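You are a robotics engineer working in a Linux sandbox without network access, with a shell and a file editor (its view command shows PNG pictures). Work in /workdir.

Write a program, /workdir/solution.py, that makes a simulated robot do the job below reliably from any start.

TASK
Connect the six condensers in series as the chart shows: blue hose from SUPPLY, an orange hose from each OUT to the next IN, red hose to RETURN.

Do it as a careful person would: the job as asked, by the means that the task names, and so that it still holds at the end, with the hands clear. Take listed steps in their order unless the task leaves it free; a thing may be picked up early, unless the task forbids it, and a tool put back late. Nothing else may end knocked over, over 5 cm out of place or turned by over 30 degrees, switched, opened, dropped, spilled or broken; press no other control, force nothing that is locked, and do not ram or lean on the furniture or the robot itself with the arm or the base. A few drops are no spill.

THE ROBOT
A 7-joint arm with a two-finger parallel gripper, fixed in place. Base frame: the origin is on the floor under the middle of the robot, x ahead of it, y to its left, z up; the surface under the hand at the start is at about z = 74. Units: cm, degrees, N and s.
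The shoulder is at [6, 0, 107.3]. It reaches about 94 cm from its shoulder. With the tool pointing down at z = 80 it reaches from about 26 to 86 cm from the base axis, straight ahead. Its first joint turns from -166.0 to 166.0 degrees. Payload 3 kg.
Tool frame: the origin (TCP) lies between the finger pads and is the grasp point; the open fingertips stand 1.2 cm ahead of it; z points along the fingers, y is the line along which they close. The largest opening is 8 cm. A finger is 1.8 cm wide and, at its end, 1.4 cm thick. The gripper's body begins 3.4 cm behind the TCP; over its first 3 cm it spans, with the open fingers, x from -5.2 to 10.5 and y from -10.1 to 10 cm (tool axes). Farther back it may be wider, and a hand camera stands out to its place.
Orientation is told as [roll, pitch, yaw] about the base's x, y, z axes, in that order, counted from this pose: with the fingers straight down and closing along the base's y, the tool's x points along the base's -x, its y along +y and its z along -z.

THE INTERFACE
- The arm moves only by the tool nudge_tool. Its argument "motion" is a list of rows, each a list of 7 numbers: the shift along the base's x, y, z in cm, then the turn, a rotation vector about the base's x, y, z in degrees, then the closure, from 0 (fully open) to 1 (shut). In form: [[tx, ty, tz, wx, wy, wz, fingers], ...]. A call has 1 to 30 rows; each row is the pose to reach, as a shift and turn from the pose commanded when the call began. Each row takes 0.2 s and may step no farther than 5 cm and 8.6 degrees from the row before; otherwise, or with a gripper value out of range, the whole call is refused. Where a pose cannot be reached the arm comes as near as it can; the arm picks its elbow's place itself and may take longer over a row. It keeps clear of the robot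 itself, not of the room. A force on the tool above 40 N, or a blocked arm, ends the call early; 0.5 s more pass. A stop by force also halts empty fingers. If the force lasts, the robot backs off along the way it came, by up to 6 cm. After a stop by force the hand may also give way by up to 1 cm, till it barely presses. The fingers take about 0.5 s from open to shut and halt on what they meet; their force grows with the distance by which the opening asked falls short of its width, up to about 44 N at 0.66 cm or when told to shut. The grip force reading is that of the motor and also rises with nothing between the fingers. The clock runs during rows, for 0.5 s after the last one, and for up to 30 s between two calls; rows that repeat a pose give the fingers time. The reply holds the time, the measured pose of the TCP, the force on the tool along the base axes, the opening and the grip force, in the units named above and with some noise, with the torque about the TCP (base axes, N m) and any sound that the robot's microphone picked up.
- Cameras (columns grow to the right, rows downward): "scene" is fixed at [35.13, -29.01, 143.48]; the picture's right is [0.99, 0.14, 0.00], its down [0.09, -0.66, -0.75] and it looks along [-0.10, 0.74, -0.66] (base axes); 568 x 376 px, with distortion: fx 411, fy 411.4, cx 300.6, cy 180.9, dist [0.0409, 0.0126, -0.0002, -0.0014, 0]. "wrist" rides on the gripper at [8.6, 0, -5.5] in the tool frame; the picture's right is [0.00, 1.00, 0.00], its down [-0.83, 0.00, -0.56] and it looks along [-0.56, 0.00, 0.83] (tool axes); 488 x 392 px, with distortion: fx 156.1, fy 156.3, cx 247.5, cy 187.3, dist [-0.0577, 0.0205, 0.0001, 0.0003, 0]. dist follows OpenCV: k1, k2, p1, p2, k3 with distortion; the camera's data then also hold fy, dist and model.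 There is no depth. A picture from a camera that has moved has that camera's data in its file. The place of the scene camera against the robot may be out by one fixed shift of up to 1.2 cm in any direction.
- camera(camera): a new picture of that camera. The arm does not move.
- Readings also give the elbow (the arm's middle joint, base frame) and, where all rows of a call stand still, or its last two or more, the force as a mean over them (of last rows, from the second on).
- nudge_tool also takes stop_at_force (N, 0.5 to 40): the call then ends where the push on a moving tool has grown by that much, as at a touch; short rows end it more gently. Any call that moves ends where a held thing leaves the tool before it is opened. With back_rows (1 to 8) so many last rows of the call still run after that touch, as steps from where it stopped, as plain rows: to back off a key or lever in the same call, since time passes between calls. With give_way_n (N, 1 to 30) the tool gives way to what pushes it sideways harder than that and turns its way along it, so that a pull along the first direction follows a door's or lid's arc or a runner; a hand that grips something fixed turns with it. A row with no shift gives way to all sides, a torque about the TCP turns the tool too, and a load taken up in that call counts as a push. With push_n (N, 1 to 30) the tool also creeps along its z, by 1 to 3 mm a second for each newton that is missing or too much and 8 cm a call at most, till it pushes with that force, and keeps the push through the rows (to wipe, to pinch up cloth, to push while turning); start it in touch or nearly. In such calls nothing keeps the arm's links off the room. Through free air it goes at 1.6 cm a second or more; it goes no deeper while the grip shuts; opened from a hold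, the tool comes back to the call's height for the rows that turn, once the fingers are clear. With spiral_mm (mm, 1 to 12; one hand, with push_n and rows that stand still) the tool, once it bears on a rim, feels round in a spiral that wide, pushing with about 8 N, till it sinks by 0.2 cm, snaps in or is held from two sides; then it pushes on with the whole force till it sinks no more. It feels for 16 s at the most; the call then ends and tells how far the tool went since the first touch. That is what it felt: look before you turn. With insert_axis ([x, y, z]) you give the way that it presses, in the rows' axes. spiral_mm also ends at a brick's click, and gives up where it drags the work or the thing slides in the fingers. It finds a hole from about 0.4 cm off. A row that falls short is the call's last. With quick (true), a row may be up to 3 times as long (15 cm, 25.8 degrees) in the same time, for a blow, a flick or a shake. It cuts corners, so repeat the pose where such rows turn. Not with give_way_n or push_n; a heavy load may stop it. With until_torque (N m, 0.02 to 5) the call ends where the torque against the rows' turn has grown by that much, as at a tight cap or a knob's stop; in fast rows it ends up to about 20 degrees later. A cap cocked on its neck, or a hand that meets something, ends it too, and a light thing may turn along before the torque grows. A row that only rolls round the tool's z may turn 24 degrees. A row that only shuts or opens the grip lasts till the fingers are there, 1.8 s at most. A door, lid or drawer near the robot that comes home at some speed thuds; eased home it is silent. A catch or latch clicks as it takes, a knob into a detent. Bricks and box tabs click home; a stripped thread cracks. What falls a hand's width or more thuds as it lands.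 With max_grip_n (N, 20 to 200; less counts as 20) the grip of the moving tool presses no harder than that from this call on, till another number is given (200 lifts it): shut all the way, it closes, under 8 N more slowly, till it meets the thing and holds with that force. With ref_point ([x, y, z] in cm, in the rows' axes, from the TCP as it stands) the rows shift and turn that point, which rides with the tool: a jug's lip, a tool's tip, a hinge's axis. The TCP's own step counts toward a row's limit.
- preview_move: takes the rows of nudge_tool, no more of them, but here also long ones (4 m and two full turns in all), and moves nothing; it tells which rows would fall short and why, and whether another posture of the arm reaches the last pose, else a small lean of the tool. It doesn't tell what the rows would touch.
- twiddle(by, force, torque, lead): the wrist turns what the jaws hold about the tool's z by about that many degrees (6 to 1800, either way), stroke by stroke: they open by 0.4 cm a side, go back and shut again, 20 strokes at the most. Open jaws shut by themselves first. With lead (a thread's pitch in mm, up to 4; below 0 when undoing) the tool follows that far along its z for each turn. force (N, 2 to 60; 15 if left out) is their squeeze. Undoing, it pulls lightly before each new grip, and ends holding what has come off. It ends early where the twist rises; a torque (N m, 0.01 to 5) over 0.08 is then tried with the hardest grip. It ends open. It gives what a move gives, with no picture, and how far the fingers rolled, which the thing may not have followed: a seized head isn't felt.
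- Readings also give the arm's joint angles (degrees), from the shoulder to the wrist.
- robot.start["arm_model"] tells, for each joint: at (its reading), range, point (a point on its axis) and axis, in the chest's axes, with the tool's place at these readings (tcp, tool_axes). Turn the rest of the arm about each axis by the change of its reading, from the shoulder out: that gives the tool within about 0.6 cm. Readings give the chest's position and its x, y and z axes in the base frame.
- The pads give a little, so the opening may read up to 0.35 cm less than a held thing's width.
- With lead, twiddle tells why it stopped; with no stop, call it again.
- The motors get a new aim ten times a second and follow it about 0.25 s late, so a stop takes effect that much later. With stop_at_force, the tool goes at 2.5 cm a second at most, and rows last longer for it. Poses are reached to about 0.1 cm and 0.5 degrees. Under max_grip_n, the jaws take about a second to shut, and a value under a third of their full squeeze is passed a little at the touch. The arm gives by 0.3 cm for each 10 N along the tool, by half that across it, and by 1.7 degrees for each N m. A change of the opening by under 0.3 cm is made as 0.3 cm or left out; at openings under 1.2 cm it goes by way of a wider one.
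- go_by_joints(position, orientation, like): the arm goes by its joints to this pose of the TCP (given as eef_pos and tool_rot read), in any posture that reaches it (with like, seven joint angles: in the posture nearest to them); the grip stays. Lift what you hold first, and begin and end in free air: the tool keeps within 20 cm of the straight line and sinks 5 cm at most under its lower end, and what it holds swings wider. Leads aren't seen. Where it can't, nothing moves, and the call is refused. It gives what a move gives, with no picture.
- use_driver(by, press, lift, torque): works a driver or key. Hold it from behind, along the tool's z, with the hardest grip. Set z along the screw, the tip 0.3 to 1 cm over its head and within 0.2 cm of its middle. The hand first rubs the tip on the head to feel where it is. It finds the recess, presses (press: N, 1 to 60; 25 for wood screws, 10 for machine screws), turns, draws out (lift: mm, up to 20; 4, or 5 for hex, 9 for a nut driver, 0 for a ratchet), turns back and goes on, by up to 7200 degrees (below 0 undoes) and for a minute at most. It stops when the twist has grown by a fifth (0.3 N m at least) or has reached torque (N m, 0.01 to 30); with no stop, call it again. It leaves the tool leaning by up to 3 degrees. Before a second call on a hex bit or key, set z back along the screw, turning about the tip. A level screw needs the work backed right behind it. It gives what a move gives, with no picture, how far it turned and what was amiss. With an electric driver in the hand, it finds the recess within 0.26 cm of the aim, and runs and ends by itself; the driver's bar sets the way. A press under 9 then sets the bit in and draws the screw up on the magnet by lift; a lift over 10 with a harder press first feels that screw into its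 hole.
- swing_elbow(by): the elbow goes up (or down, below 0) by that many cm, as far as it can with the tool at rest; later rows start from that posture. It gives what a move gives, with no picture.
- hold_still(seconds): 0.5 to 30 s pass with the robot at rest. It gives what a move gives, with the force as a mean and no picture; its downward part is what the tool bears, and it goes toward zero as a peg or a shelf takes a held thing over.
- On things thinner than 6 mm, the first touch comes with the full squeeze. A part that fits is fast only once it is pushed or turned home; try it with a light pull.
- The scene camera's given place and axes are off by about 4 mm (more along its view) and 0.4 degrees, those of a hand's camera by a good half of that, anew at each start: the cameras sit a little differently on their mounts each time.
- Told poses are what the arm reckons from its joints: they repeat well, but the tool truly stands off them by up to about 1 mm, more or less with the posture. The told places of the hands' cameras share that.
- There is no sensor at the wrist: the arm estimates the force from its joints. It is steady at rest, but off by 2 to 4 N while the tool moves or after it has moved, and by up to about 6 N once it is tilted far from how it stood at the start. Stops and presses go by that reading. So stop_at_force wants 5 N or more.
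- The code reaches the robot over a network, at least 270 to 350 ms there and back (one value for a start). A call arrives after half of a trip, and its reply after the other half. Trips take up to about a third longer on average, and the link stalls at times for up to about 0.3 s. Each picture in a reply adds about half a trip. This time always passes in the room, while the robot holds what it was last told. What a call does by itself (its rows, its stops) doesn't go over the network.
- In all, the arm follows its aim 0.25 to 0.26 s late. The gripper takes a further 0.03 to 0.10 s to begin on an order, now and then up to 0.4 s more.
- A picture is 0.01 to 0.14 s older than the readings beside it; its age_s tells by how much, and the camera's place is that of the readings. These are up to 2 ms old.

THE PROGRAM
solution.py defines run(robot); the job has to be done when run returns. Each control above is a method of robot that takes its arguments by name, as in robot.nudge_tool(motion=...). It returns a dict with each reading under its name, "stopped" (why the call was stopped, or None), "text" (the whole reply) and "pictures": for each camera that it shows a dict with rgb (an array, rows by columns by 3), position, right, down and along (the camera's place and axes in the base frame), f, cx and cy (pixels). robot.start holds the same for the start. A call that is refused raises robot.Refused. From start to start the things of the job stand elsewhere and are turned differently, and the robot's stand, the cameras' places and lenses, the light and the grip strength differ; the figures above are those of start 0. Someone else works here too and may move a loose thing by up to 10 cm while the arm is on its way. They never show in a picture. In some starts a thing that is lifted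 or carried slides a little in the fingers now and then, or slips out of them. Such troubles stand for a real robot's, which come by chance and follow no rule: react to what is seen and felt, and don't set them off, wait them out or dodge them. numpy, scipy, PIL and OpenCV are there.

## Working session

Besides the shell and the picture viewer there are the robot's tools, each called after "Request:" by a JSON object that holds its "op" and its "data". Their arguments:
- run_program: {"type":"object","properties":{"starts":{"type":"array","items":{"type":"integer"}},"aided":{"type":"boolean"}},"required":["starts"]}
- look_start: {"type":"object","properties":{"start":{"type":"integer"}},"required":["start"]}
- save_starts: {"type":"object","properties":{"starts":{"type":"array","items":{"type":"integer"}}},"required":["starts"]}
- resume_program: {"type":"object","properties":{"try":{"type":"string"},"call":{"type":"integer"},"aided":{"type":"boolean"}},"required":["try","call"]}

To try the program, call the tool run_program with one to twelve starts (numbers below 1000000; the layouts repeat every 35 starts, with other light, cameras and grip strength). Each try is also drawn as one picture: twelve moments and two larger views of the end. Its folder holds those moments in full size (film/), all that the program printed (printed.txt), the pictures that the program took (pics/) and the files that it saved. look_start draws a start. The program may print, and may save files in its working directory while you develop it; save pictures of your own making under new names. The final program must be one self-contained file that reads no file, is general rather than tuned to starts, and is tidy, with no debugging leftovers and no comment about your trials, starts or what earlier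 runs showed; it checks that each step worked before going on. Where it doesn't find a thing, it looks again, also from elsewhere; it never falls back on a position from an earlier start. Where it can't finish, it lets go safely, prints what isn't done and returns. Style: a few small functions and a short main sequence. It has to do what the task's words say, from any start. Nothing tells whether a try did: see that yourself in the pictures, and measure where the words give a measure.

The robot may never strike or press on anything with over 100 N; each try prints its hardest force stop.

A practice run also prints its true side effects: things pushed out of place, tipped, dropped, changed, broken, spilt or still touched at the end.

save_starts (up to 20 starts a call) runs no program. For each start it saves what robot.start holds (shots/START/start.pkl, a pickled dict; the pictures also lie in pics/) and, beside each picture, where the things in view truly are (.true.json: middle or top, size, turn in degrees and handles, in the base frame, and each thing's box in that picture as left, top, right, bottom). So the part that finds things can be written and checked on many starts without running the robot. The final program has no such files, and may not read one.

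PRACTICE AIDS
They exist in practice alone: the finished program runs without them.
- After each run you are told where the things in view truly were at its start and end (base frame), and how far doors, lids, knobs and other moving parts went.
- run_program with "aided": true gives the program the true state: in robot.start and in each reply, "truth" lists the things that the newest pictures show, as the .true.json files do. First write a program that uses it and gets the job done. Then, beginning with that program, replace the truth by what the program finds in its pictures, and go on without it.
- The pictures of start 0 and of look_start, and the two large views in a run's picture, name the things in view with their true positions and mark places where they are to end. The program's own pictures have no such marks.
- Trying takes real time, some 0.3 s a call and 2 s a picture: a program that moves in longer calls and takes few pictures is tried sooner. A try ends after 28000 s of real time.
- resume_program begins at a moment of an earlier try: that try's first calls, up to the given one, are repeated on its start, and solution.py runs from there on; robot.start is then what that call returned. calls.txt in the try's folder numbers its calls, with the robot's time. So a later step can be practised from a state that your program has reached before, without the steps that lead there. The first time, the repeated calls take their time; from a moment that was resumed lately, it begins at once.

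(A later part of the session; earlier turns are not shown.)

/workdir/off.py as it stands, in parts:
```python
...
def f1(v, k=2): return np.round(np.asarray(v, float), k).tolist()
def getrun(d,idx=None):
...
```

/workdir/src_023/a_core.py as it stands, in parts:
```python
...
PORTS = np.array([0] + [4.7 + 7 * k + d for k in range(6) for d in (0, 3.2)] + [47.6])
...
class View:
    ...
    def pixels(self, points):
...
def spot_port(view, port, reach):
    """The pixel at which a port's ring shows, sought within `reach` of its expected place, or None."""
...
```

View /workdir/v/a.png

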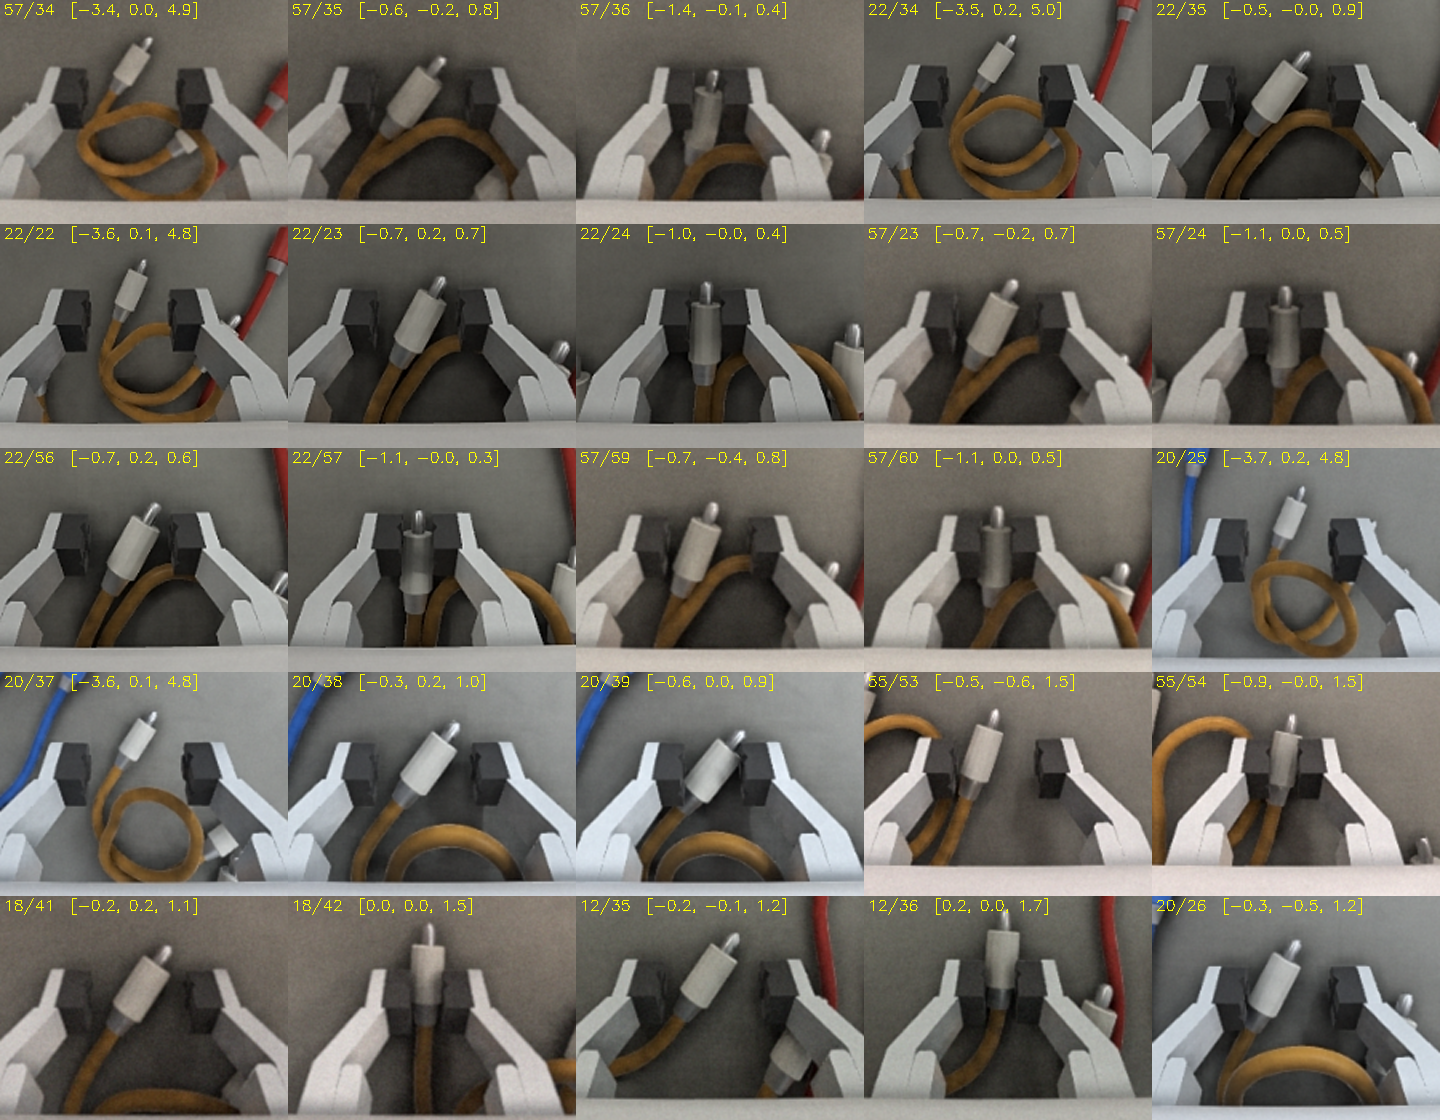

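```bash
cd /workdir && cat > t23.py <<'E'
from off import *
def shift_of(views, reach=1.5):
    seen=[(v,k,spot_port(v,k,reach)) for v in views for k in range(14) if np.linalg.norm([PORTS[k],0,0]-v.eye)<32]
    seen=[s for s in seen if s[2] is not None]
    if len(seen)<3: return len(seen),None
    mid=np.mean([PORTS[k] for _,k,_ in seen])
    f=lambda x: np.concatenate([v.pixels(np.array([PORTS[k]+x[0],x[1]+x[2]*(PORTS[k]-mid),0]))-s for v,k,s in seen]+[[x[2]*30]])
    r=least_squares(f,np.zeros(3),loss='soft_l1',f_scale=.5)
    return len(seen),f1(r.x*[1,1,57]),f1(np.median(abs(r.fun)))
for s in (4,8,12,18,1,0):
    L,bench,view=getrun(f'runs/023_start{s}')
    for i in range(7,len(L)-5):
        if abs(L[i]['at'][2]-7.5)<.3 and abs(L[i-1]['at'][2]-7.5)>.3:
            t=time.time(); print(s,i,'ports',shift_of([view(k) for k in range(i,i+5)]),round(time.time()-t,1))
        if abs(L[i]['at'][2]-13)<.3 and all(abs(L[i+k]['at'][2]-13)<.3 and L[i+k]['at'][1]<-13 for k in range(6)) and i>7:
            print(s,i,'survey',shift_of([view(k) for k in range(i,i+6)]))
E
python t23.py
```

```text
4 8 survey (3, [0.06, 0.04, -0.11], 0.05)
4 9 survey (4, [0.05, 0.06, -0.12], 0.06)
4 10 survey (5, [0.05, 0.05, -0.11], 0.06)
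4 11 survey (5, [0.05, 0.05, -0.11], 0.06)
4 12 survey (5, [0.04, 0.05, -0.14], 0.07)
4 13 survey (5, [0.04, 0.05, -0.14], 0.07)
4 22 ports (7, [0.05, 0.05, 0.1], 0.06) 0.3
4 30 survey (7, [0.05, 0.02, -0.14], 0.1)
4 31 survey (7, [0.05, 0.03, -0.17], 0.09)
4 32 survey (7, [0.05, 0.02, -0.14], 0.1)
4 33 survey (6, [0.05, 0.02, -0.17], 0.08)
4 34 survey (6, [0.05, 0.02, -0.17], 0.08)
4 35 survey (6, [0.04, 0.04, -0.07], 0.04)
4 36 survey (6, [0.04, 0.04, -0.07], 0.04)
4 46 ports (7, [0.02, -0.02, 0.02], 0.03) 0.3
4 55 survey (0, None)
4 61 ports (0, None) 0.3
4 68 survey (1, None)
4 79 survey (1, None)
4 90 ports (0, None) 0.4
4 95 survey (1, None)
8 8 survey (6, [0.04, -0.02, -0.01], 0.09)
8 9 survey (6, [0.04, -0.01, -0.03], 0.07)
8 10 survey (7, [0.03, -0.03, 0.01], 0.08)
8 11 survey (7, [0.04, -0.03, 0.01], 0.09)
8 12 survey (7, [0.03, -0.04, 0.01], 0.09)
8 13 survey (7, [0.03, -0.04, 0.01], 0.09)
8 22 ports (8, [0.01, -0.04, 0.19], 0.2) 0.3
8 29 survey (6, [0.05, -0.02, -0.06], 0.1)
8 30 survey (6, [0.05, -0.02, -0.06], 0.1)
8 31 survey (7, [0.06, -0.01, -0.08], 0.04)
8 32 survey (5, [0.06, -0.02, 0.02], 0.06)
8 33 survey (8, [0.05, -0.03, -0.02], 0.08)
8 34 survey (7, [0.05, -0.03, -0.02], 0.09)
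8 35 survey (7, [0.05, -0.03, -0.02], 0.09)
8 44 ports (8, [-0.01, -0.02, 0.12], 0.08) 0.2
8 54 survey (5, [0.07, 0.0, 0.06], 0.16)
8 55 survey (5, [0.07, 0.0, 0.06], 0.16)
8 56 survey (5, [0.07, 0.0, 0.06], 0.16)
8 57 survey (5, [0.06, -0.01, 0.08], 0.18)
8 58 survey (6, [0.06, -0.02, 0.09], 0.12)
8 59 survey (6, [0.06, -0.04, 0.04], 0.14)
8 60 survey (6, [0.06, -0.04, 0.04], 0.14)
8 69 ports (8, [0.03, -0.03, 0.12], 0.1) 0.3
8 75 ports (10, [0.04, -0.03, 0.11], 0.11) 0.3
8 82 survey (4, [0.05, -0.04, 0.09], 0.09)
8 91 ports (8, [0.01, -0.09, 0.26], 0.11) 0.4
12 8 survey (8, [0.03, -0.03, 0.06], 0.16)
12 9 survey (8, [0.02, -0.03, 0.06], 0.15)
12 10 survey (9, [0.03, -0.04, 0.07], 0.07)
12 11 survey (9, [0.03, -0.04, 0.07], 0.07)
12 12 survey (9, [0.02, -0.04, 0.08], 0.08)
12 13 survey (9, [0.02, -0.04, 0.08], 0.08)
12 21 survey (7, [0.03, -0.04, 0.11], 0.08)
12 30 ports (14, [0.03, -0.05, 0.11], 0.09) 0.3
12 36 ports (12, [0.02, -0.08, 0.36], 0.09) 0.3
12 42 ports (16, [0.01, -0.06, 0.04], 0.11) 0.3
12 48 ports (14, [0.01, -0.09, 0.17], 0.09) 0.3
12 56 survey (7, [0.02, -0.05, 0.06], 0.16)
12 57 survey (6, [0.03, -0.06, 0.12], 0.14)
12 58 survey (6, [0.05, -0.04, 0.15], 0.08)
12 59 survey (3, [0.09, -0.04, 0.56], 0.15)
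12 60 survey (5, [0.04, -0.03, 0.18], 0.12)
12 61 survey (5, [0.03, -0.06, 0.17], 0.09)
12 62 survey (6, [0.02, -0.05, 0.12], 0.11)
12 72 ports (18, [0.03, -0.05, 0.05], 0.16) 0.3
12 78 ports (18, [0.03, -0.07, 0.16], 0.1) 0.3
12 84 ports (21, [0.02, -0.06, 0.09], 0.12) 0.3
12 91 survey (5, [0.06, -0.02, 0.15], 0.14)
12 100 ports (18, [0.03, -0.03, 0.05], 0.17) 0.3
12 108 survey (3, [0.04, 0.02, 0.0], 0.03)
18 8 survey (9, [0.04, 0.03, -0.05], 0.07)
18 9 survey (11, [0.04, 0.03, -0.03], 0.07)
18 10 survey (12, [0.04, 0.04, -0.01], 0.07)
18 11 survey (12, [0.04, 0.04, -0.0], 0.07)
18 12 survey (12, [0.04, 0.03, -0.06], 0.07)
18 13 survey (12, [0.04, 0.03, -0.06], 0.07)
18 14 survey (12, [0.04, 0.03, -0.07], 0.08)
18 15 survey (12, [0.03, 0.04, -0.11], 0.07)
18 16 survey (12, [0.03, 0.05, -0.09], 0.08)
18 17 survey (12, [0.03, 0.05, -0.1], 0.1)
18 18 survey (12, [0.03, 0.05, -0.09], 0.1)
18 19 survey (12, [0.03, 0.05, -0.09], 0.1)
18 28 ports (11, [0.02, -0.03, 0.34], 0.16) 0.3
18 36 survey (10, [0.03, 0.0, -0.06], 0.06)
18 37 survey (9, [0.03, -0.0, -0.03], 0.05)
18 38 survey (10, [0.03, -0.01, -0.07], 0.04)
18 39 survey (8, [0.03, -0.01, -0.09], 0.04)
18 40 survey (10, [0.03, -0.01, -0.04], 0.04)
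18 41 survey (9, [0.04, -0.01, -0.02], 0.07)
18 42 survey (10, [0.04, -0.0, -0.05], 0.06)
18 51 ports (12, [0.03, 0.0, -0.03], 0.08) 0.3
18 58 survey (7, [0.04, 0.02, -0.01], 0.08)
18 65 survey (7, [0.04, -0.02, 0.12], 0.08)
18 74 ports (14, [0.01, -0.03, -0.08], 0.12) 0.3
18 84 survey (5, [0.03, 0.0, -0.13], 0.06)
18 91 survey (6, [0.04, 0.01, -0.14], 0.05)
18 100 ports (16, [0.02, -0.06, 0.05], 0.07) 0.3
1 8 survey (7, [0.04, -0.02, -0.01], 0.09)
1 9 survey (7, [0.03, -0.02, -0.01], 0.1)
1 10 survey (7, [0.02, -0.02, -0.0], 0.09)
1 11 survey (7, [0.02, -0.02, 0.0], 0.09)
1 12 survey (7, [0.03, -0.02, 0.0], 0.09)
1 13 survey (7, [0.03, -0.02, 0.0], 0.09)
1 22 ports (13, [0.0, -0.03, -0.1], 0.11) 0.3
1 30 survey (7, [0.03, -0.03, -0.01], 0.11)
1 31 survey (7, [0.03, -0.03, -0.02], 0.12)
1 32 survey (7, [0.04, -0.03, -0.03], 0.08)
1 33 survey (7, [0.03, -0.02, -0.03], 0.09)
1 34 survey (7, [0.03, -0.02, -0.04], 0.09)
1 35 survey (7, [0.03, -0.02, -0.06], 0.08)
1 36 survey (7, [0.03, -0.02, -0.06], 0.08)
1 45 ports (12, [0.01, -0.04, 0.19], 0.14) 0.3
1 53 survey (4, [0.04, -0.02, 0.06], 0.11)
1 62 ports (10, [0.0, -0.04, 0.24], 0.12) 0.3
1 68 ports (7, [0.01, -0.08, 0.09], 0.08) 0.3
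1 74 ports (11, [0.02, -0.04, 0.0], 0.14) 0.3
1 80 ports (11, [0.04, -0.05, -0.07], 0.1) 0.3
1 86 ports (12, [0.01, -0.06, 0.02], 0.18) 0.3
1 92 ports (6, [0.03, -0.1, -0.02], 0.1) 0.3
1 99 survey (4, [0.04, -0.02, 0.05], 0.12)
1 100 survey (4, [0.04, -0.02, 0.05], 0.12)
1 101 survey (5, [0.05, -0.02, 0.04], 0.09)
1 102 survey (3, [0.07, -0.07, 0.61], 0.19)
1 103 survey (3, [0.03, 0.0, -0.02], 0.08)
1 104 survey (2, None)
1 105 survey (2, None)
1 106 survey (2, None)
1 107 survey (1, None)
1 108 survey (3, [0.01, -0.02, -0.07], 0.07)
1 109 survey (3, [0.04, -0.06, -0.13], 0.16)
1 110 survey (4, [0.05, -0.05, -0.0], 0.07)
1 111 survey (4, [0.05, -0.05, -0.0], 0.07)
1 118 survey (3, [0.03, -0.02, 0.01], 0.02)
0 8 survey (6, [0.01, -0.01, 0.0], 0.09)
0 9 survey (6, [0.02, -0.02, 0.02], 0.08)
0 10 survey (6, [0.01, -0.01, -0.0], 0.11)
0 11 survey (6, [0.01, -0.01, -0.0], 0.11)
0 12 survey (6, [0.01, -0.01, -0.03], 0.11)
0 13 survey (6, [0.01, -0.01, -0.03], 0.11)
0 22 ports (12, [0.02, 0.03, 0.02], 0.1) 0.2
0 28 ports (15, [0.0, 0.01, 0.07], 0.11) 0.2
0 34 ports (16, [0.01, 0.01, -0.1], 0.07) 0.2
0 40 ports (11, [0.03, 0.01, 0.23], 0.09) 0.2
0 45 ports (14, [0.01, -0.03, 0.29], 0.08) 0.2
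0 50 survey (6, [0.01, -0.0, 0.02], 0.19)
0 51 survey (6, [0.01, -0.01, 0.03], 0.16)
0 52 survey (6, [0.01, -0.01, 0.02], 0.18)
0 53 survey (6, [0.03, -0.02, 0.0], 0.13)
0 54 survey (6, [0.03, -0.02, 0.0], 0.13)
0 55 survey (6, [0.03, -0.01, 0.03], 0.1)
0 56 survey (6, [0.03, -0.01, 0.03], 0.1)
0 65 ports (13, [0.0, -0.04, 0.19], 0.08) 0.3
0 70 ports (14, [0.02, 0.01, 0.11], 0.08) 0.3
0 75 ports (15, [-0.0, 0.02, 0.14], 0.07) 0.3
0 81 ports (15, [0.02, -0.02, 0.19], 0.1) 0.3
0 87 ports (16, [0.02, 0.0, 0.25], 0.11) 0.3
0 93 ports (16, [0.01, 0.01, 0.18], 0.06) 0.3
0 98 survey (6, [0.02, -0.01, 0.05], 0.06)
0 107 ports (16, [0.02, 0.01, 0.09], 0.11) 0.3
0 112 ports (18, [0.0, -0.01, 0.19], 0.09) 0.3
```

```bash
cd /workdir && wc -l src/*.py && cat src/a_core.py src/b_arm.py
```

```text
  206 src/a_core.py
  159 src/b_arm.py
  269 src/c_see.py
  148 src/d_plan.py
  427 src/e_act.py
   30 src/z_debug.py
 1239 total
"""Connect six condensers in series: blue hose, five orange hoses, red hose."""
from collections import namedtuple
from contextlib import suppress
from itertools import combinations, product

import cv2
import numpy as np
from scipy.optimize import least_squares
from scipy.spatial import cKDTree
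from scipy.spatial.transform import Rotation

UP = np.array([0.0, 0.0, 1.0])
TOOL_DOWN = np.diag([-1.0, 1.0, -1.0])
TABLE = 74.0
PORT_HEIGHT = 4.8
PORTS = np.array([0] + [4.7 + 7 * k + d for k in range(6) for d in (0, 3.2)] + [47.6])
PORT_NAMES = ["SUPPLY", *(f"{side} {k}" for k in range(1, 7) for side in ("IN", "OUT")), "RETURN"]
HOSE_LENGTH, STEP = 29.6, 0.78
LYING = 0.65 - PORT_HEIGHT
MANIFOLD = np.array([[-3, -3.1, -PORT_HEIGHT], [50.7, 2, 0]])
# Boxes that the hand keeps out of: manifold, table, base plate, condenser rack, chart, the neighbours' things.
SOLIDS = np.array([MANIFOLD, [[-99, -99, -99], [99, 99, -PORT_HEIGHT]], [[-3.5, -3.6, -9], [51.2, 12, -2.9]],
                   [[-3, 6, -9], [51, 14, 9.8]], [[-9, 16, -9], [60, 40, 35]],
                   [[-99, -24, -9], [-13.5, 0, -0.6]], [[-99, -30, -9], [-21, 40, 6]], [[73, -12, -9], [99, 40, 12]]])
POSTS = np.array([[[-0.6, -0.3, 0], [48.2, 0.3, 2.5]]])
TILTS = [44, 48, 51, 54, 38]
# Places at which to feel for a port, around the expected one.
POKES = np.array([(0, 0), (0, -0.3), (0, 0.3), (0.15, 0), (0, 0.6), (0, -0.6), (0, 0.9), (0, 1.2), (0, -0.9), (-0.3, 0)])
# What a pixel shows: a hose colour, white, anything but the hand, anything but the hand or an orange hose.
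ORANGE, RED, BLUE, WHITE, CLEAR, UNCOVERED = range(6)
HUES = {ORANGE: (61, 17), RED: (4, 22), BLUE: (-124, 18)}

# Points on a coupling: distance from the sleeve's middle toward the tip, radius, degrees from the camera's side.
FACES = np.array([(s, 0.65, a) for s in (-0.75, 0, 0.75) for a in (-42, 0, 42)] + [(-1.55, 0.42, 0), (-2.3, 0.3, 0), (-2.8, 0, 0)])
SIDES = np.array([(s, r, a) for s, r in ((-0.8, 0.65), (-0.3, 0.65), (0.3, 0.65), (0.8, 0.65), (-1.55, 0.42), (1.6, 0.22), (-2.3, 0.3))
                  for a in (-90, 90)])
RIMS = np.array([(s, 0.65, a) for s in (1.1, -1.1) for a in (-50, 50)] + [(-1.9, 0.3, 0)])
SLEEVE = np.array([(s, 0.62, a) for a in (-35, 0, 35) for s in np.linspace(-0.8, 0.8, 5)])
CUE_WEIGHTS = np.r_[[1] * 9, 2, 2, 1.5, [1] * 8, [0.5] * 6, [1.5] * 5]
# Its exact outline: flanks (distance, offset across), steps (the same, outer and inner radius), the round tip.
FLANKS = np.array([(s, side * r) for side in (-1, 1) for s, r in (
    (-1.7, 0.41), (-1.37, 0.46), (-0.8, 0.605), (-0.4, 0.605), (0.3, 0.605), (0.6, 0.605), (0.9, 0.605), (1.35, 0.27), (1.65, 0.27))])
STEPS = np.array([(s, side * x, outer, inner) for side in (-1, 1) for s, outer, inner, offsets in (
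    (1.07, 0.605, 0.27, (0.08, 0.4, 0.5)), (-1.07, 0.605, 0.5, (0.11, 0.33, 0.54)), (-1.93, 0.37, 0.3, (0.07, 0.2))) for x in offsets])
TIP = np.array([(np.sin(a), np.cos(a)) for a in np.radians([-45, -15, 15, 45])])

Coupling = namedtuple("Coupling", "colour centre axis score")
Hose = namedtuple("Hose", "colour ends line")
Grasp = namedtuple("Grasp", "cost point frame way opening on_table")


def unit(v):
    v = np.asarray(v, float)
    return v / np.maximum(np.linalg.norm(v, axis=-1, keepdims=True), 1e-9)


def ramp(x, zero, one):
    return np.clip((x - zero) / (one - zero), 0, 1)


def turn(axis, degrees):
    return Rotation.from_rotvec(unit(axis) * degrees, degrees=True).as_matrix()


def angle(a, b):
    return np.degrees(np.arccos(np.clip(np.sum(unit(a) * unit(b), -1), -1, 1)))


class Bench:
    """The manifold's frame: x along the ports from SUPPLY, y toward the condensers, z up from their faces."""

    def __init__(self, origin, yaw):
        self.origin, self.yaw, self.axes = np.array(origin, float), yaw, turn(UP, yaw)

    def to_base(self, points):
        return np.asarray(points) @ self.axes.T + self.origin

    def from_base(self, points):
        return (np.asarray(points) - self.origin) @ self.axes


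class View:
    """A picture with its camera; `mount` corrects the told place, `bench` sets the frame."""

    def __init__(self, picture, bench=None, mount=np.zeros(6)):
        self.picture = picture
        self.rgb = cv2.GaussianBlur(picture["rgb"].astype(np.float32), (0, 0), 0.5)
        self.log = np.log(picture["rgb"].astype(np.float32) + 10)
        tint = self.log[:300] - self.log[:300].mean(2, keepdims=True)
        self.log -= np.median(tint.reshape(-1, 3), 0)
        self.place(bench, mount)
        r, g, b = cv2.split(cv2.GaussianBlur(self.log, (0, 0), 0.5))
        hue, strength = np.degrees(np.arctan2(g - b, r - g)), np.hypot(g - b, r - g)
        paints = [ramp(strength, 0.2, 0.55) * ramp(abs(hue - mid), span, span - 7) for mid, span in HUES.values()]
        white = ramp(strength, 0.35, 0.15) * ramp(g - np.median(g[:300]), -0.7, -0.1)
        self.paint = np.dstack(paints + [white, np.ones_like(g), 1 - 0.85 * paints[ORANGE]]).astype(np.float32)

    def hide_hand(self, at, frame, gap):
        """Mark the part of the picture that the gripper covers."""
        clear = np.ones(self.log.shape[:2], np.uint8)
        parts = [[(x, y, z) for x in (-3, 2.7) for y in (-10, -5, 0, 5, 10) for z in (-3.4, -4)]]
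        for side in (-1, 1):
            parts.append([(x, side * (gap / 2 + y), z) for x in (-1.05, 1.05)
                          for y, z in ((-0.1, 1.3), (1.5, 1.3), (0.3, -3.4), (2.9, -2), (2.9, -3.4))])
        for part in parts:
            cv2.fillConvexPoly(clear, cv2.convexHull(self.pixels(at + np.array(part) @ frame.T).astype(np.int32)), 0)
        self.paint *= clear[..., None]
        return self

    def place(self, bench, mount):
        told = np.array([self.picture[k] for k in ("right", "down", "along")], float)
        self.axes = Rotation.from_rotvec(mount[3:], degrees=True).as_matrix() @ told
        self.eye = self.picture["position"] + mount[:3] @ told
        if bench is not None:
            self.axes, self.eye = self.axes @ bench.axes, bench.from_base(self.eye)
        return self

    def pixels(self, points):
        p = self.picture
        k1, k2, p1, p2, k3 = p.get("dist", np.zeros(5))
        c = ((points - self.eye) @ self.axes.T).astype(points.dtype)
        depth = np.maximum(c[..., 2], 0.3 * np.hypot(c[..., 0], c[..., 1]) + 1e-6)
        x, y = c[..., 0] / depth, c[..., 1] / depth
        r = x * x + y * y
        gain = 1 + r * (k1 + r * (k2 + r * k3))
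        return np.stack([p["f"] * (x * gain + 2 * p1 * x * y + p2 * (r + 2 * x * x)) + p["cx"],
                         p.get("fy", p["f"]) * (y * gain + p1 * (r + 2 * y * y) + 2 * p2 * x * y) + p["cy"]], -1)

    def sample(self, image, points):
        """The image's values where the points show; zero outside the picture."""
        at = self.pixels(points).astype(np.float32).reshape(-1, 2)
        rows = np.pad(at, ((0, 1024 - len(at) % 1024), (0, 0))).reshape(-1, 1024, 2)
        got = cv2.remap(image, rows, None, cv2.INTER_LINEAR)
        return got.reshape(-1, *image.shape[2:])[:len(at)].reshape(*points.shape[:-1], *image.shape[2:])


def plane(xs, ys, z):
    x, y = np.meshgrid(xs, ys)
    return np.dstack([x, y, np.full(x.shape, float(z))])


def find_manifold(pictures):
    """Rough frame of the blue bar with its seven red ports, or None."""
    cells = np.arange(-100, 100, 0.4)
    top = plane(cells, cells, TABLE + PORT_HEIGHT)
    blue = red = 0
    for view in map(View, pictures):
        r, g, b = cv2.split(view.log)
        bluish = view.sample(np.clip((b - r) / 0.5, 0, 1), top)
        warm = view.sample(r - g, top)
        spots = cv2.GaussianBlur(warm, (0, 0), 1.2) - cv2.GaussianBlur(warm, (0, 0), 4)
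        blue, red = np.maximum(blue, bluish), red + np.clip(spots / 0.3, -1, 1) * cv2.blur(bluish, (11, 11))
    x, y = np.meshgrid(*[np.arange(-75, 76) * 0.4] * 2)
    best = (0.0, None)
    for yaw in np.arange(-180, 180, 1.5):
        along, back = turn(UP, yaw).T[:2]
        u, n = x * along[0] + y * along[1], x * back[0] + y * back[1]
        bar = (abs(u) < 26.8) & (abs(n + 0.6) < 2.5)
        rim = (abs(u) < 30) & (abs(n + 0.6) < 7) & ~bar
        dots = np.hypot(abs(u[..., None] + PORTS[-1] / 2 - PORTS[[2, 4, 6, 8, 10, 12, 13]]).min(-1), n) < 0.6
        score = np.maximum(cv2.filter2D(blue, -1, bar / bar.sum() - rim / rim.sum()), 0)
        score *= cv2.filter2D(red, -1, dots / dots.sum()) * (top @ back > 30) * (np.hypot(*top.T[:2]).T < 95)
        at = np.unravel_index(score.argmax(), score.shape)
        if score[at] > best[0]:
            best = (score[at], Bench(top[at] - PORTS[-1] / 2 * along, yaw))
    note('manifold score', best[0])  # DEBUG
    return best[1] if best[0] > 0.05 else None


def spot_port(view, port, reach):
    """The pixel at which a port's ring shows, sought within `reach` of its expected place, or None."""
    step = 0.05
    ring = np.hypot(*np.meshgrid(*[np.arange(-27, 28) * step] * 2))
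    pattern = (ring < 1.06) * (1.0 if port % 2 == 0 and port or port == 13 else 0.6)
    pattern[(ring > 0.92) & (ring < 1.06)], pattern[ring < 0.28] = 1.1, 0
    cells = np.arange(-27 - int(reach / step), 28 + int(reach / step)) * step
    patch = view.sample(view.picture["rgb"][..., 0].astype(np.float32), plane(PORTS[port] + cells, cells, 0))
    match = cv2.matchTemplate(patch, cv2.GaussianBlur(pattern.astype(np.float32), (0, 0), 1.6), cv2.TM_CCOEFF_NORMED)
    i, j = np.unravel_index(match.argmax(), match.shape)
    if match[i, j] < 0.8 or patch.min() == 0 or not (0 < i < len(match) - 1 and 0 < j < len(match) - 1):
        return None
    peak = [(m[0] - m[2]) / (2 * (m[0] - 2 * m[1] + m[2]) - 1e-9) for m in (match[i, j - 1:j + 2], match[i - 1:i + 2, j])]
    return view.pixels(np.array([PORTS[port] + cells[j + 27] + peak[0] * step, cells[i + 27] + peak[1] * step, 0]))


def calibrate(views, bench):
    """Fit the manifold's frame and the wrist camera's true mount to the port rings in all views."""
    x = np.r_[bench.origin, bench.yaw, np.zeros(6)]
    for reach in (1.5, 0.6, 0.3):
        seen = []
        for view in views:
            view.place(Bench(x[:3], x[3]), x[4:])
            spots = {k: spot_port(view, k, reach) for k in range(14) if np.linalg.norm([PORTS[k], 0, 0] - view.eye) < 30}
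            spots = {k: s for k, s in spots.items() if s is not None}
            if spots:
                seen.append((view, np.outer(PORTS[list(spots)], [1, 0, 0]), np.array(list(spots.values()))))
        if sum(len(s[1]) for s in seen) < 2 * len(views):
            return None

        def misfit(x):
            errors = [(v.place(Bench(x[:3], x[3]), x[4:]).pixels(p) - s).ravel() for v, p, s in seen]
            return np.concatenate(errors + [x[4:] / 0.25 * 0.3])

        x = least_squares(misfit, x, loss="soft_l1", f_scale=0.5).x
    note('calib', [len(s[1]) for s in seen], x.round(3).tolist(), 'rms', np.sqrt(np.mean(misfit(x)[:-6] ** 2)).round(3))  # DEBUG
    return Bench(x[:3], x[3]), x[4:]


def hand_frame(pitch, yaw=0.0):
    """Tool axes in the bench frame, camera on the robot's side; pitch > 0 points the fingers away from the robot."""
    return turn(UP, yaw) @ turn([1, 0, 0], pitch) @ np.array([[0.0, -1, 0], [-1, 0, 0], [0, 0, -1]])


def between(start, stops, step, swivel):
    """Poses from the start through the stops (points or (point, frame) pairs), at most these cm and degrees apart."""
    path = [start]
    for stop in stops:
        (p0, r0), (p1, r1) = path[-1], stop if isinstance(stop, tuple) else (stop, path[-1][1])
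        spin = Rotation.from_matrix(r1 @ r0.T).as_rotvec()
        count = int(max(np.linalg.norm(p1 - p0) / step, np.degrees(np.linalg.norm(spin)) / swivel)) + 1
        path += [(p0 + (p1 - p0) * s, Rotation.from_rotvec(spin * s).as_matrix() @ r0) for s in np.arange(1, count + 1) / count]
    return path[1:]


class Joints:
    """The arm's kinematics in the base frame; `swing` is how far the elbow stands out to the left of straight up."""

    def __init__(self, start):
        model, chest = start["arm_model"], np.array(start["chest position"])
        self.axes, self.points, self.zero = np.array(model["axis"]), model["point"] + chest, np.array(model["at"])
        self.tcp, self.tool, self.limits = model["tcp"] + chest, np.transpose(model["tool_axes"]), np.transpose(model["range"])

    def pose(self, angles):
        """The tool's place and axes, and the swing."""
        spin, shift, points = np.eye(3), np.zeros(3), []
        for axis, point, by in zip(self.axes, self.points, np.radians(angles - self.zero)):
            points.append(spin @ point + shift)
            spin = spin @ cv2.Rodrigues(axis * by)[0]
            shift = points[-1] - spin @ point
        (x, y, z), upper = unit(points[5] - points[1]), points[3] - points[1]
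        swing = np.arctan2(upper @ [-y, x, 0], upper @ [-x * z, -y * z, 1 - z * z])
        return spin @ self.tcp + shift, spin @ self.tool, np.degrees(swing)

    def solve(self, point, frame, swing):
        """The joint angles for a pose."""
        def miss(angles):
            at, axes, out = self.pose(angles)
            return np.r_[at - point, 30 * cv2.Rodrigues(axes @ frame.T)[0][:, 0], 0.2 * (out - swing)]

        bearing, heading = np.degrees(np.arctan2([point[1], -frame[1, 1]], [point[0] - self.points[0, 0], -frame[0, 1]]))
        side = swing / 60
        guess = [bearing + 70 * side, 55 * abs(side), -75 * side, 125, 60 * side, 70, bearing - heading - 90 - 42 * side]
        return np.clip(least_squares(miss, guess, method="lm", max_nfev=120).x, *self.limits)


class Arm:
    """The robot, driven in the bench frame."""

    def __init__(self, robot):
        self.robot, self.bench, self.mount, self.reply = robot, Bench([0, 0, 0], 0), np.zeros(6), robot.start
        self.opening, self.held, self.aim, self.clicks, self.pops = robot.start["finger_gap"], None, None, 0, 0
        self.joints = Joints(robot.start)

    @property
    def swing(self):
        """Where the elbow belongs: well out to one side, so that the wrist can tilt far enough over all the ports."""
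        x, y, _ = self.bench.to_base([24, -14, 0])
        return 63 if y < 0.52 * x else -63

    @property
    def at(self):
        return self.bench.from_base(self.reply["eef_pos"])

    @property
    def frame(self):
        return self.bench.axes.T @ Rotation.from_euler("xyz", self.reply["tool_rot"], degrees=True).as_matrix() @ TOOL_DOWN

    @property
    def gap(self):
        return self.reply["finger_gap"]

    def rows(self, start, poses):
        grip = float(np.clip(1 - self.opening / 8, 0, 1))
        return [[*map(float, self.bench.axes @ (p - start[0])),
                 *map(float, self.bench.axes @ Rotation.from_matrix(r @ start[1].T).as_rotvec(degrees=True)), grip] for p, r in poses]

    def go(self, *stops, opening=None, step=3.5, rest=0, **options):
        """Move through stops, each a point or a (point, frame) pair; True if the hand got there."""
        self.opening = self.opening if opening is None else opening
        path, self.aim = [self.aim or (self.at, self.frame)], None
        path += between(path[0], stops or [self.at], step, 7.5)
        path += path[-1:] * rest
        for first in range(0, len(path) - 1, 30):
            poses = path[first + 1:first + 31]
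            self.reply = self.robot.nudge_tool(motion=self.rows(path[first], poses), **options)
            self.listen(self.reply)
            trace(self, poses[-1])  # DEBUG
            if self.reply["stopped"] or np.linalg.norm(self.at - poses[-1][0]) > 1.5 or angle(self.frame.T, poses[-1][1].T).max() > 6:
                return False
        return True

    def press(self, point, frame):
        """Aim slowly at a pose that something may be in the way of; False if the push became too hard."""
        free = self.go((point, frame), step=0.13, rest=2)
        self.aim = (point, frame) if free else None
        return free

    def grip(self):
        """Shut the fingers gently, and squeeze only if what they meet is as wide as a coupling; True if it is."""
        self.go(opening=0, max_grip_n=20)
        if 0.9 < self.gap < 1.45:
            self.go(max_grip_n=200)
        return 0.9 < self.gap < 1.35

    def listen(self, reply):
        """Count the clicks of couplings that go home and the pops of those that come out."""
        self.clicks += str(reply.get("heard")).count("snap")
        self.pops += str(reply.get("heard")).count("pop")

    def reaches(self, point, frame):
        reply = self.robot.preview_move(motion=self.rows((self.at, self.frame), [(point, frame)]))
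        note('short', reply['text'][:190]) if "would fall short" in reply else None  # DEBUG
        return "would fall short" not in reply or "another posture of the arm reaches" in reply["text"]

    def set_elbow(self, point, frame, swing):
        """Go to a pose nearby by the joints, with the elbow swung out this far."""
        place, axes = self.bench.to_base(point), self.bench.axes @ frame
        turned = Rotation.from_matrix(axes @ TOOL_DOWN).as_euler("xyz", degrees=True)
        with suppress(self.robot.Refused):
            self.reply = self.robot.go_by_joints(position=place.tolist(), orientation=turned.tolist(),
                                                 like=self.joints.solve(place, axes, swing).tolist())
            self.listen(self.reply)
        note('EV J%d>%d' % (swing, self.joints.pose(self.reply["joint angles"])[2]))  # DEBUG
        trace(self, (point, frame))  # DEBUG

    def cross(self, *stops, **options):
        """Move through free air in legs, and put the elbow back whenever it has strayed; False if something was in the way."""
        for pose in between((self.at, self.frame), stops, 22, 60):
            arrived = self.go(pose, **options)
            if self.reply["stopped"]:
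                return False
            off = self.joints.pose(self.reply["joint angles"])[2] - self.swing
            if not arrived or abs(off) > 22:
                for rest in np.linspace(off, 0, int(abs(off) / 35) + 2)[1:]:
                    self.set_elbow(*pose, self.swing + rest)
        return True

    def travel(self, point, frame, **options):
        """Go to a pose by way of the free air in front of the manifold; True if the hand got there."""
        point = np.array(point, float)
        lane = [np.array([p[0], min(p[1], -13), max(p[2], 12)]) for p in (self.at, point)]
        if np.linalg.norm(point - self.at) > 12 or angle(frame[:, 2], self.frame[:, 2]) > 40:
            self.cross(lane[0], (lane[1], frame), **options)
        return self.go((point, frame), **options)

    def look(self, hide_hand=True):
        shot = self.robot.camera(camera="wrist")
        self.listen(shot)
        keep(self, shot)  # DEBUG
        view = View(shot["pictures"]["wrist"], self.bench, self.mount)
        return view.hide_hand(self.at, self.frame, self.gap) if hide_hand else view

    def look_from(self, point, frame):
        self.cross((np.array(point, float), frame), rest=1)
        return self.look()
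```

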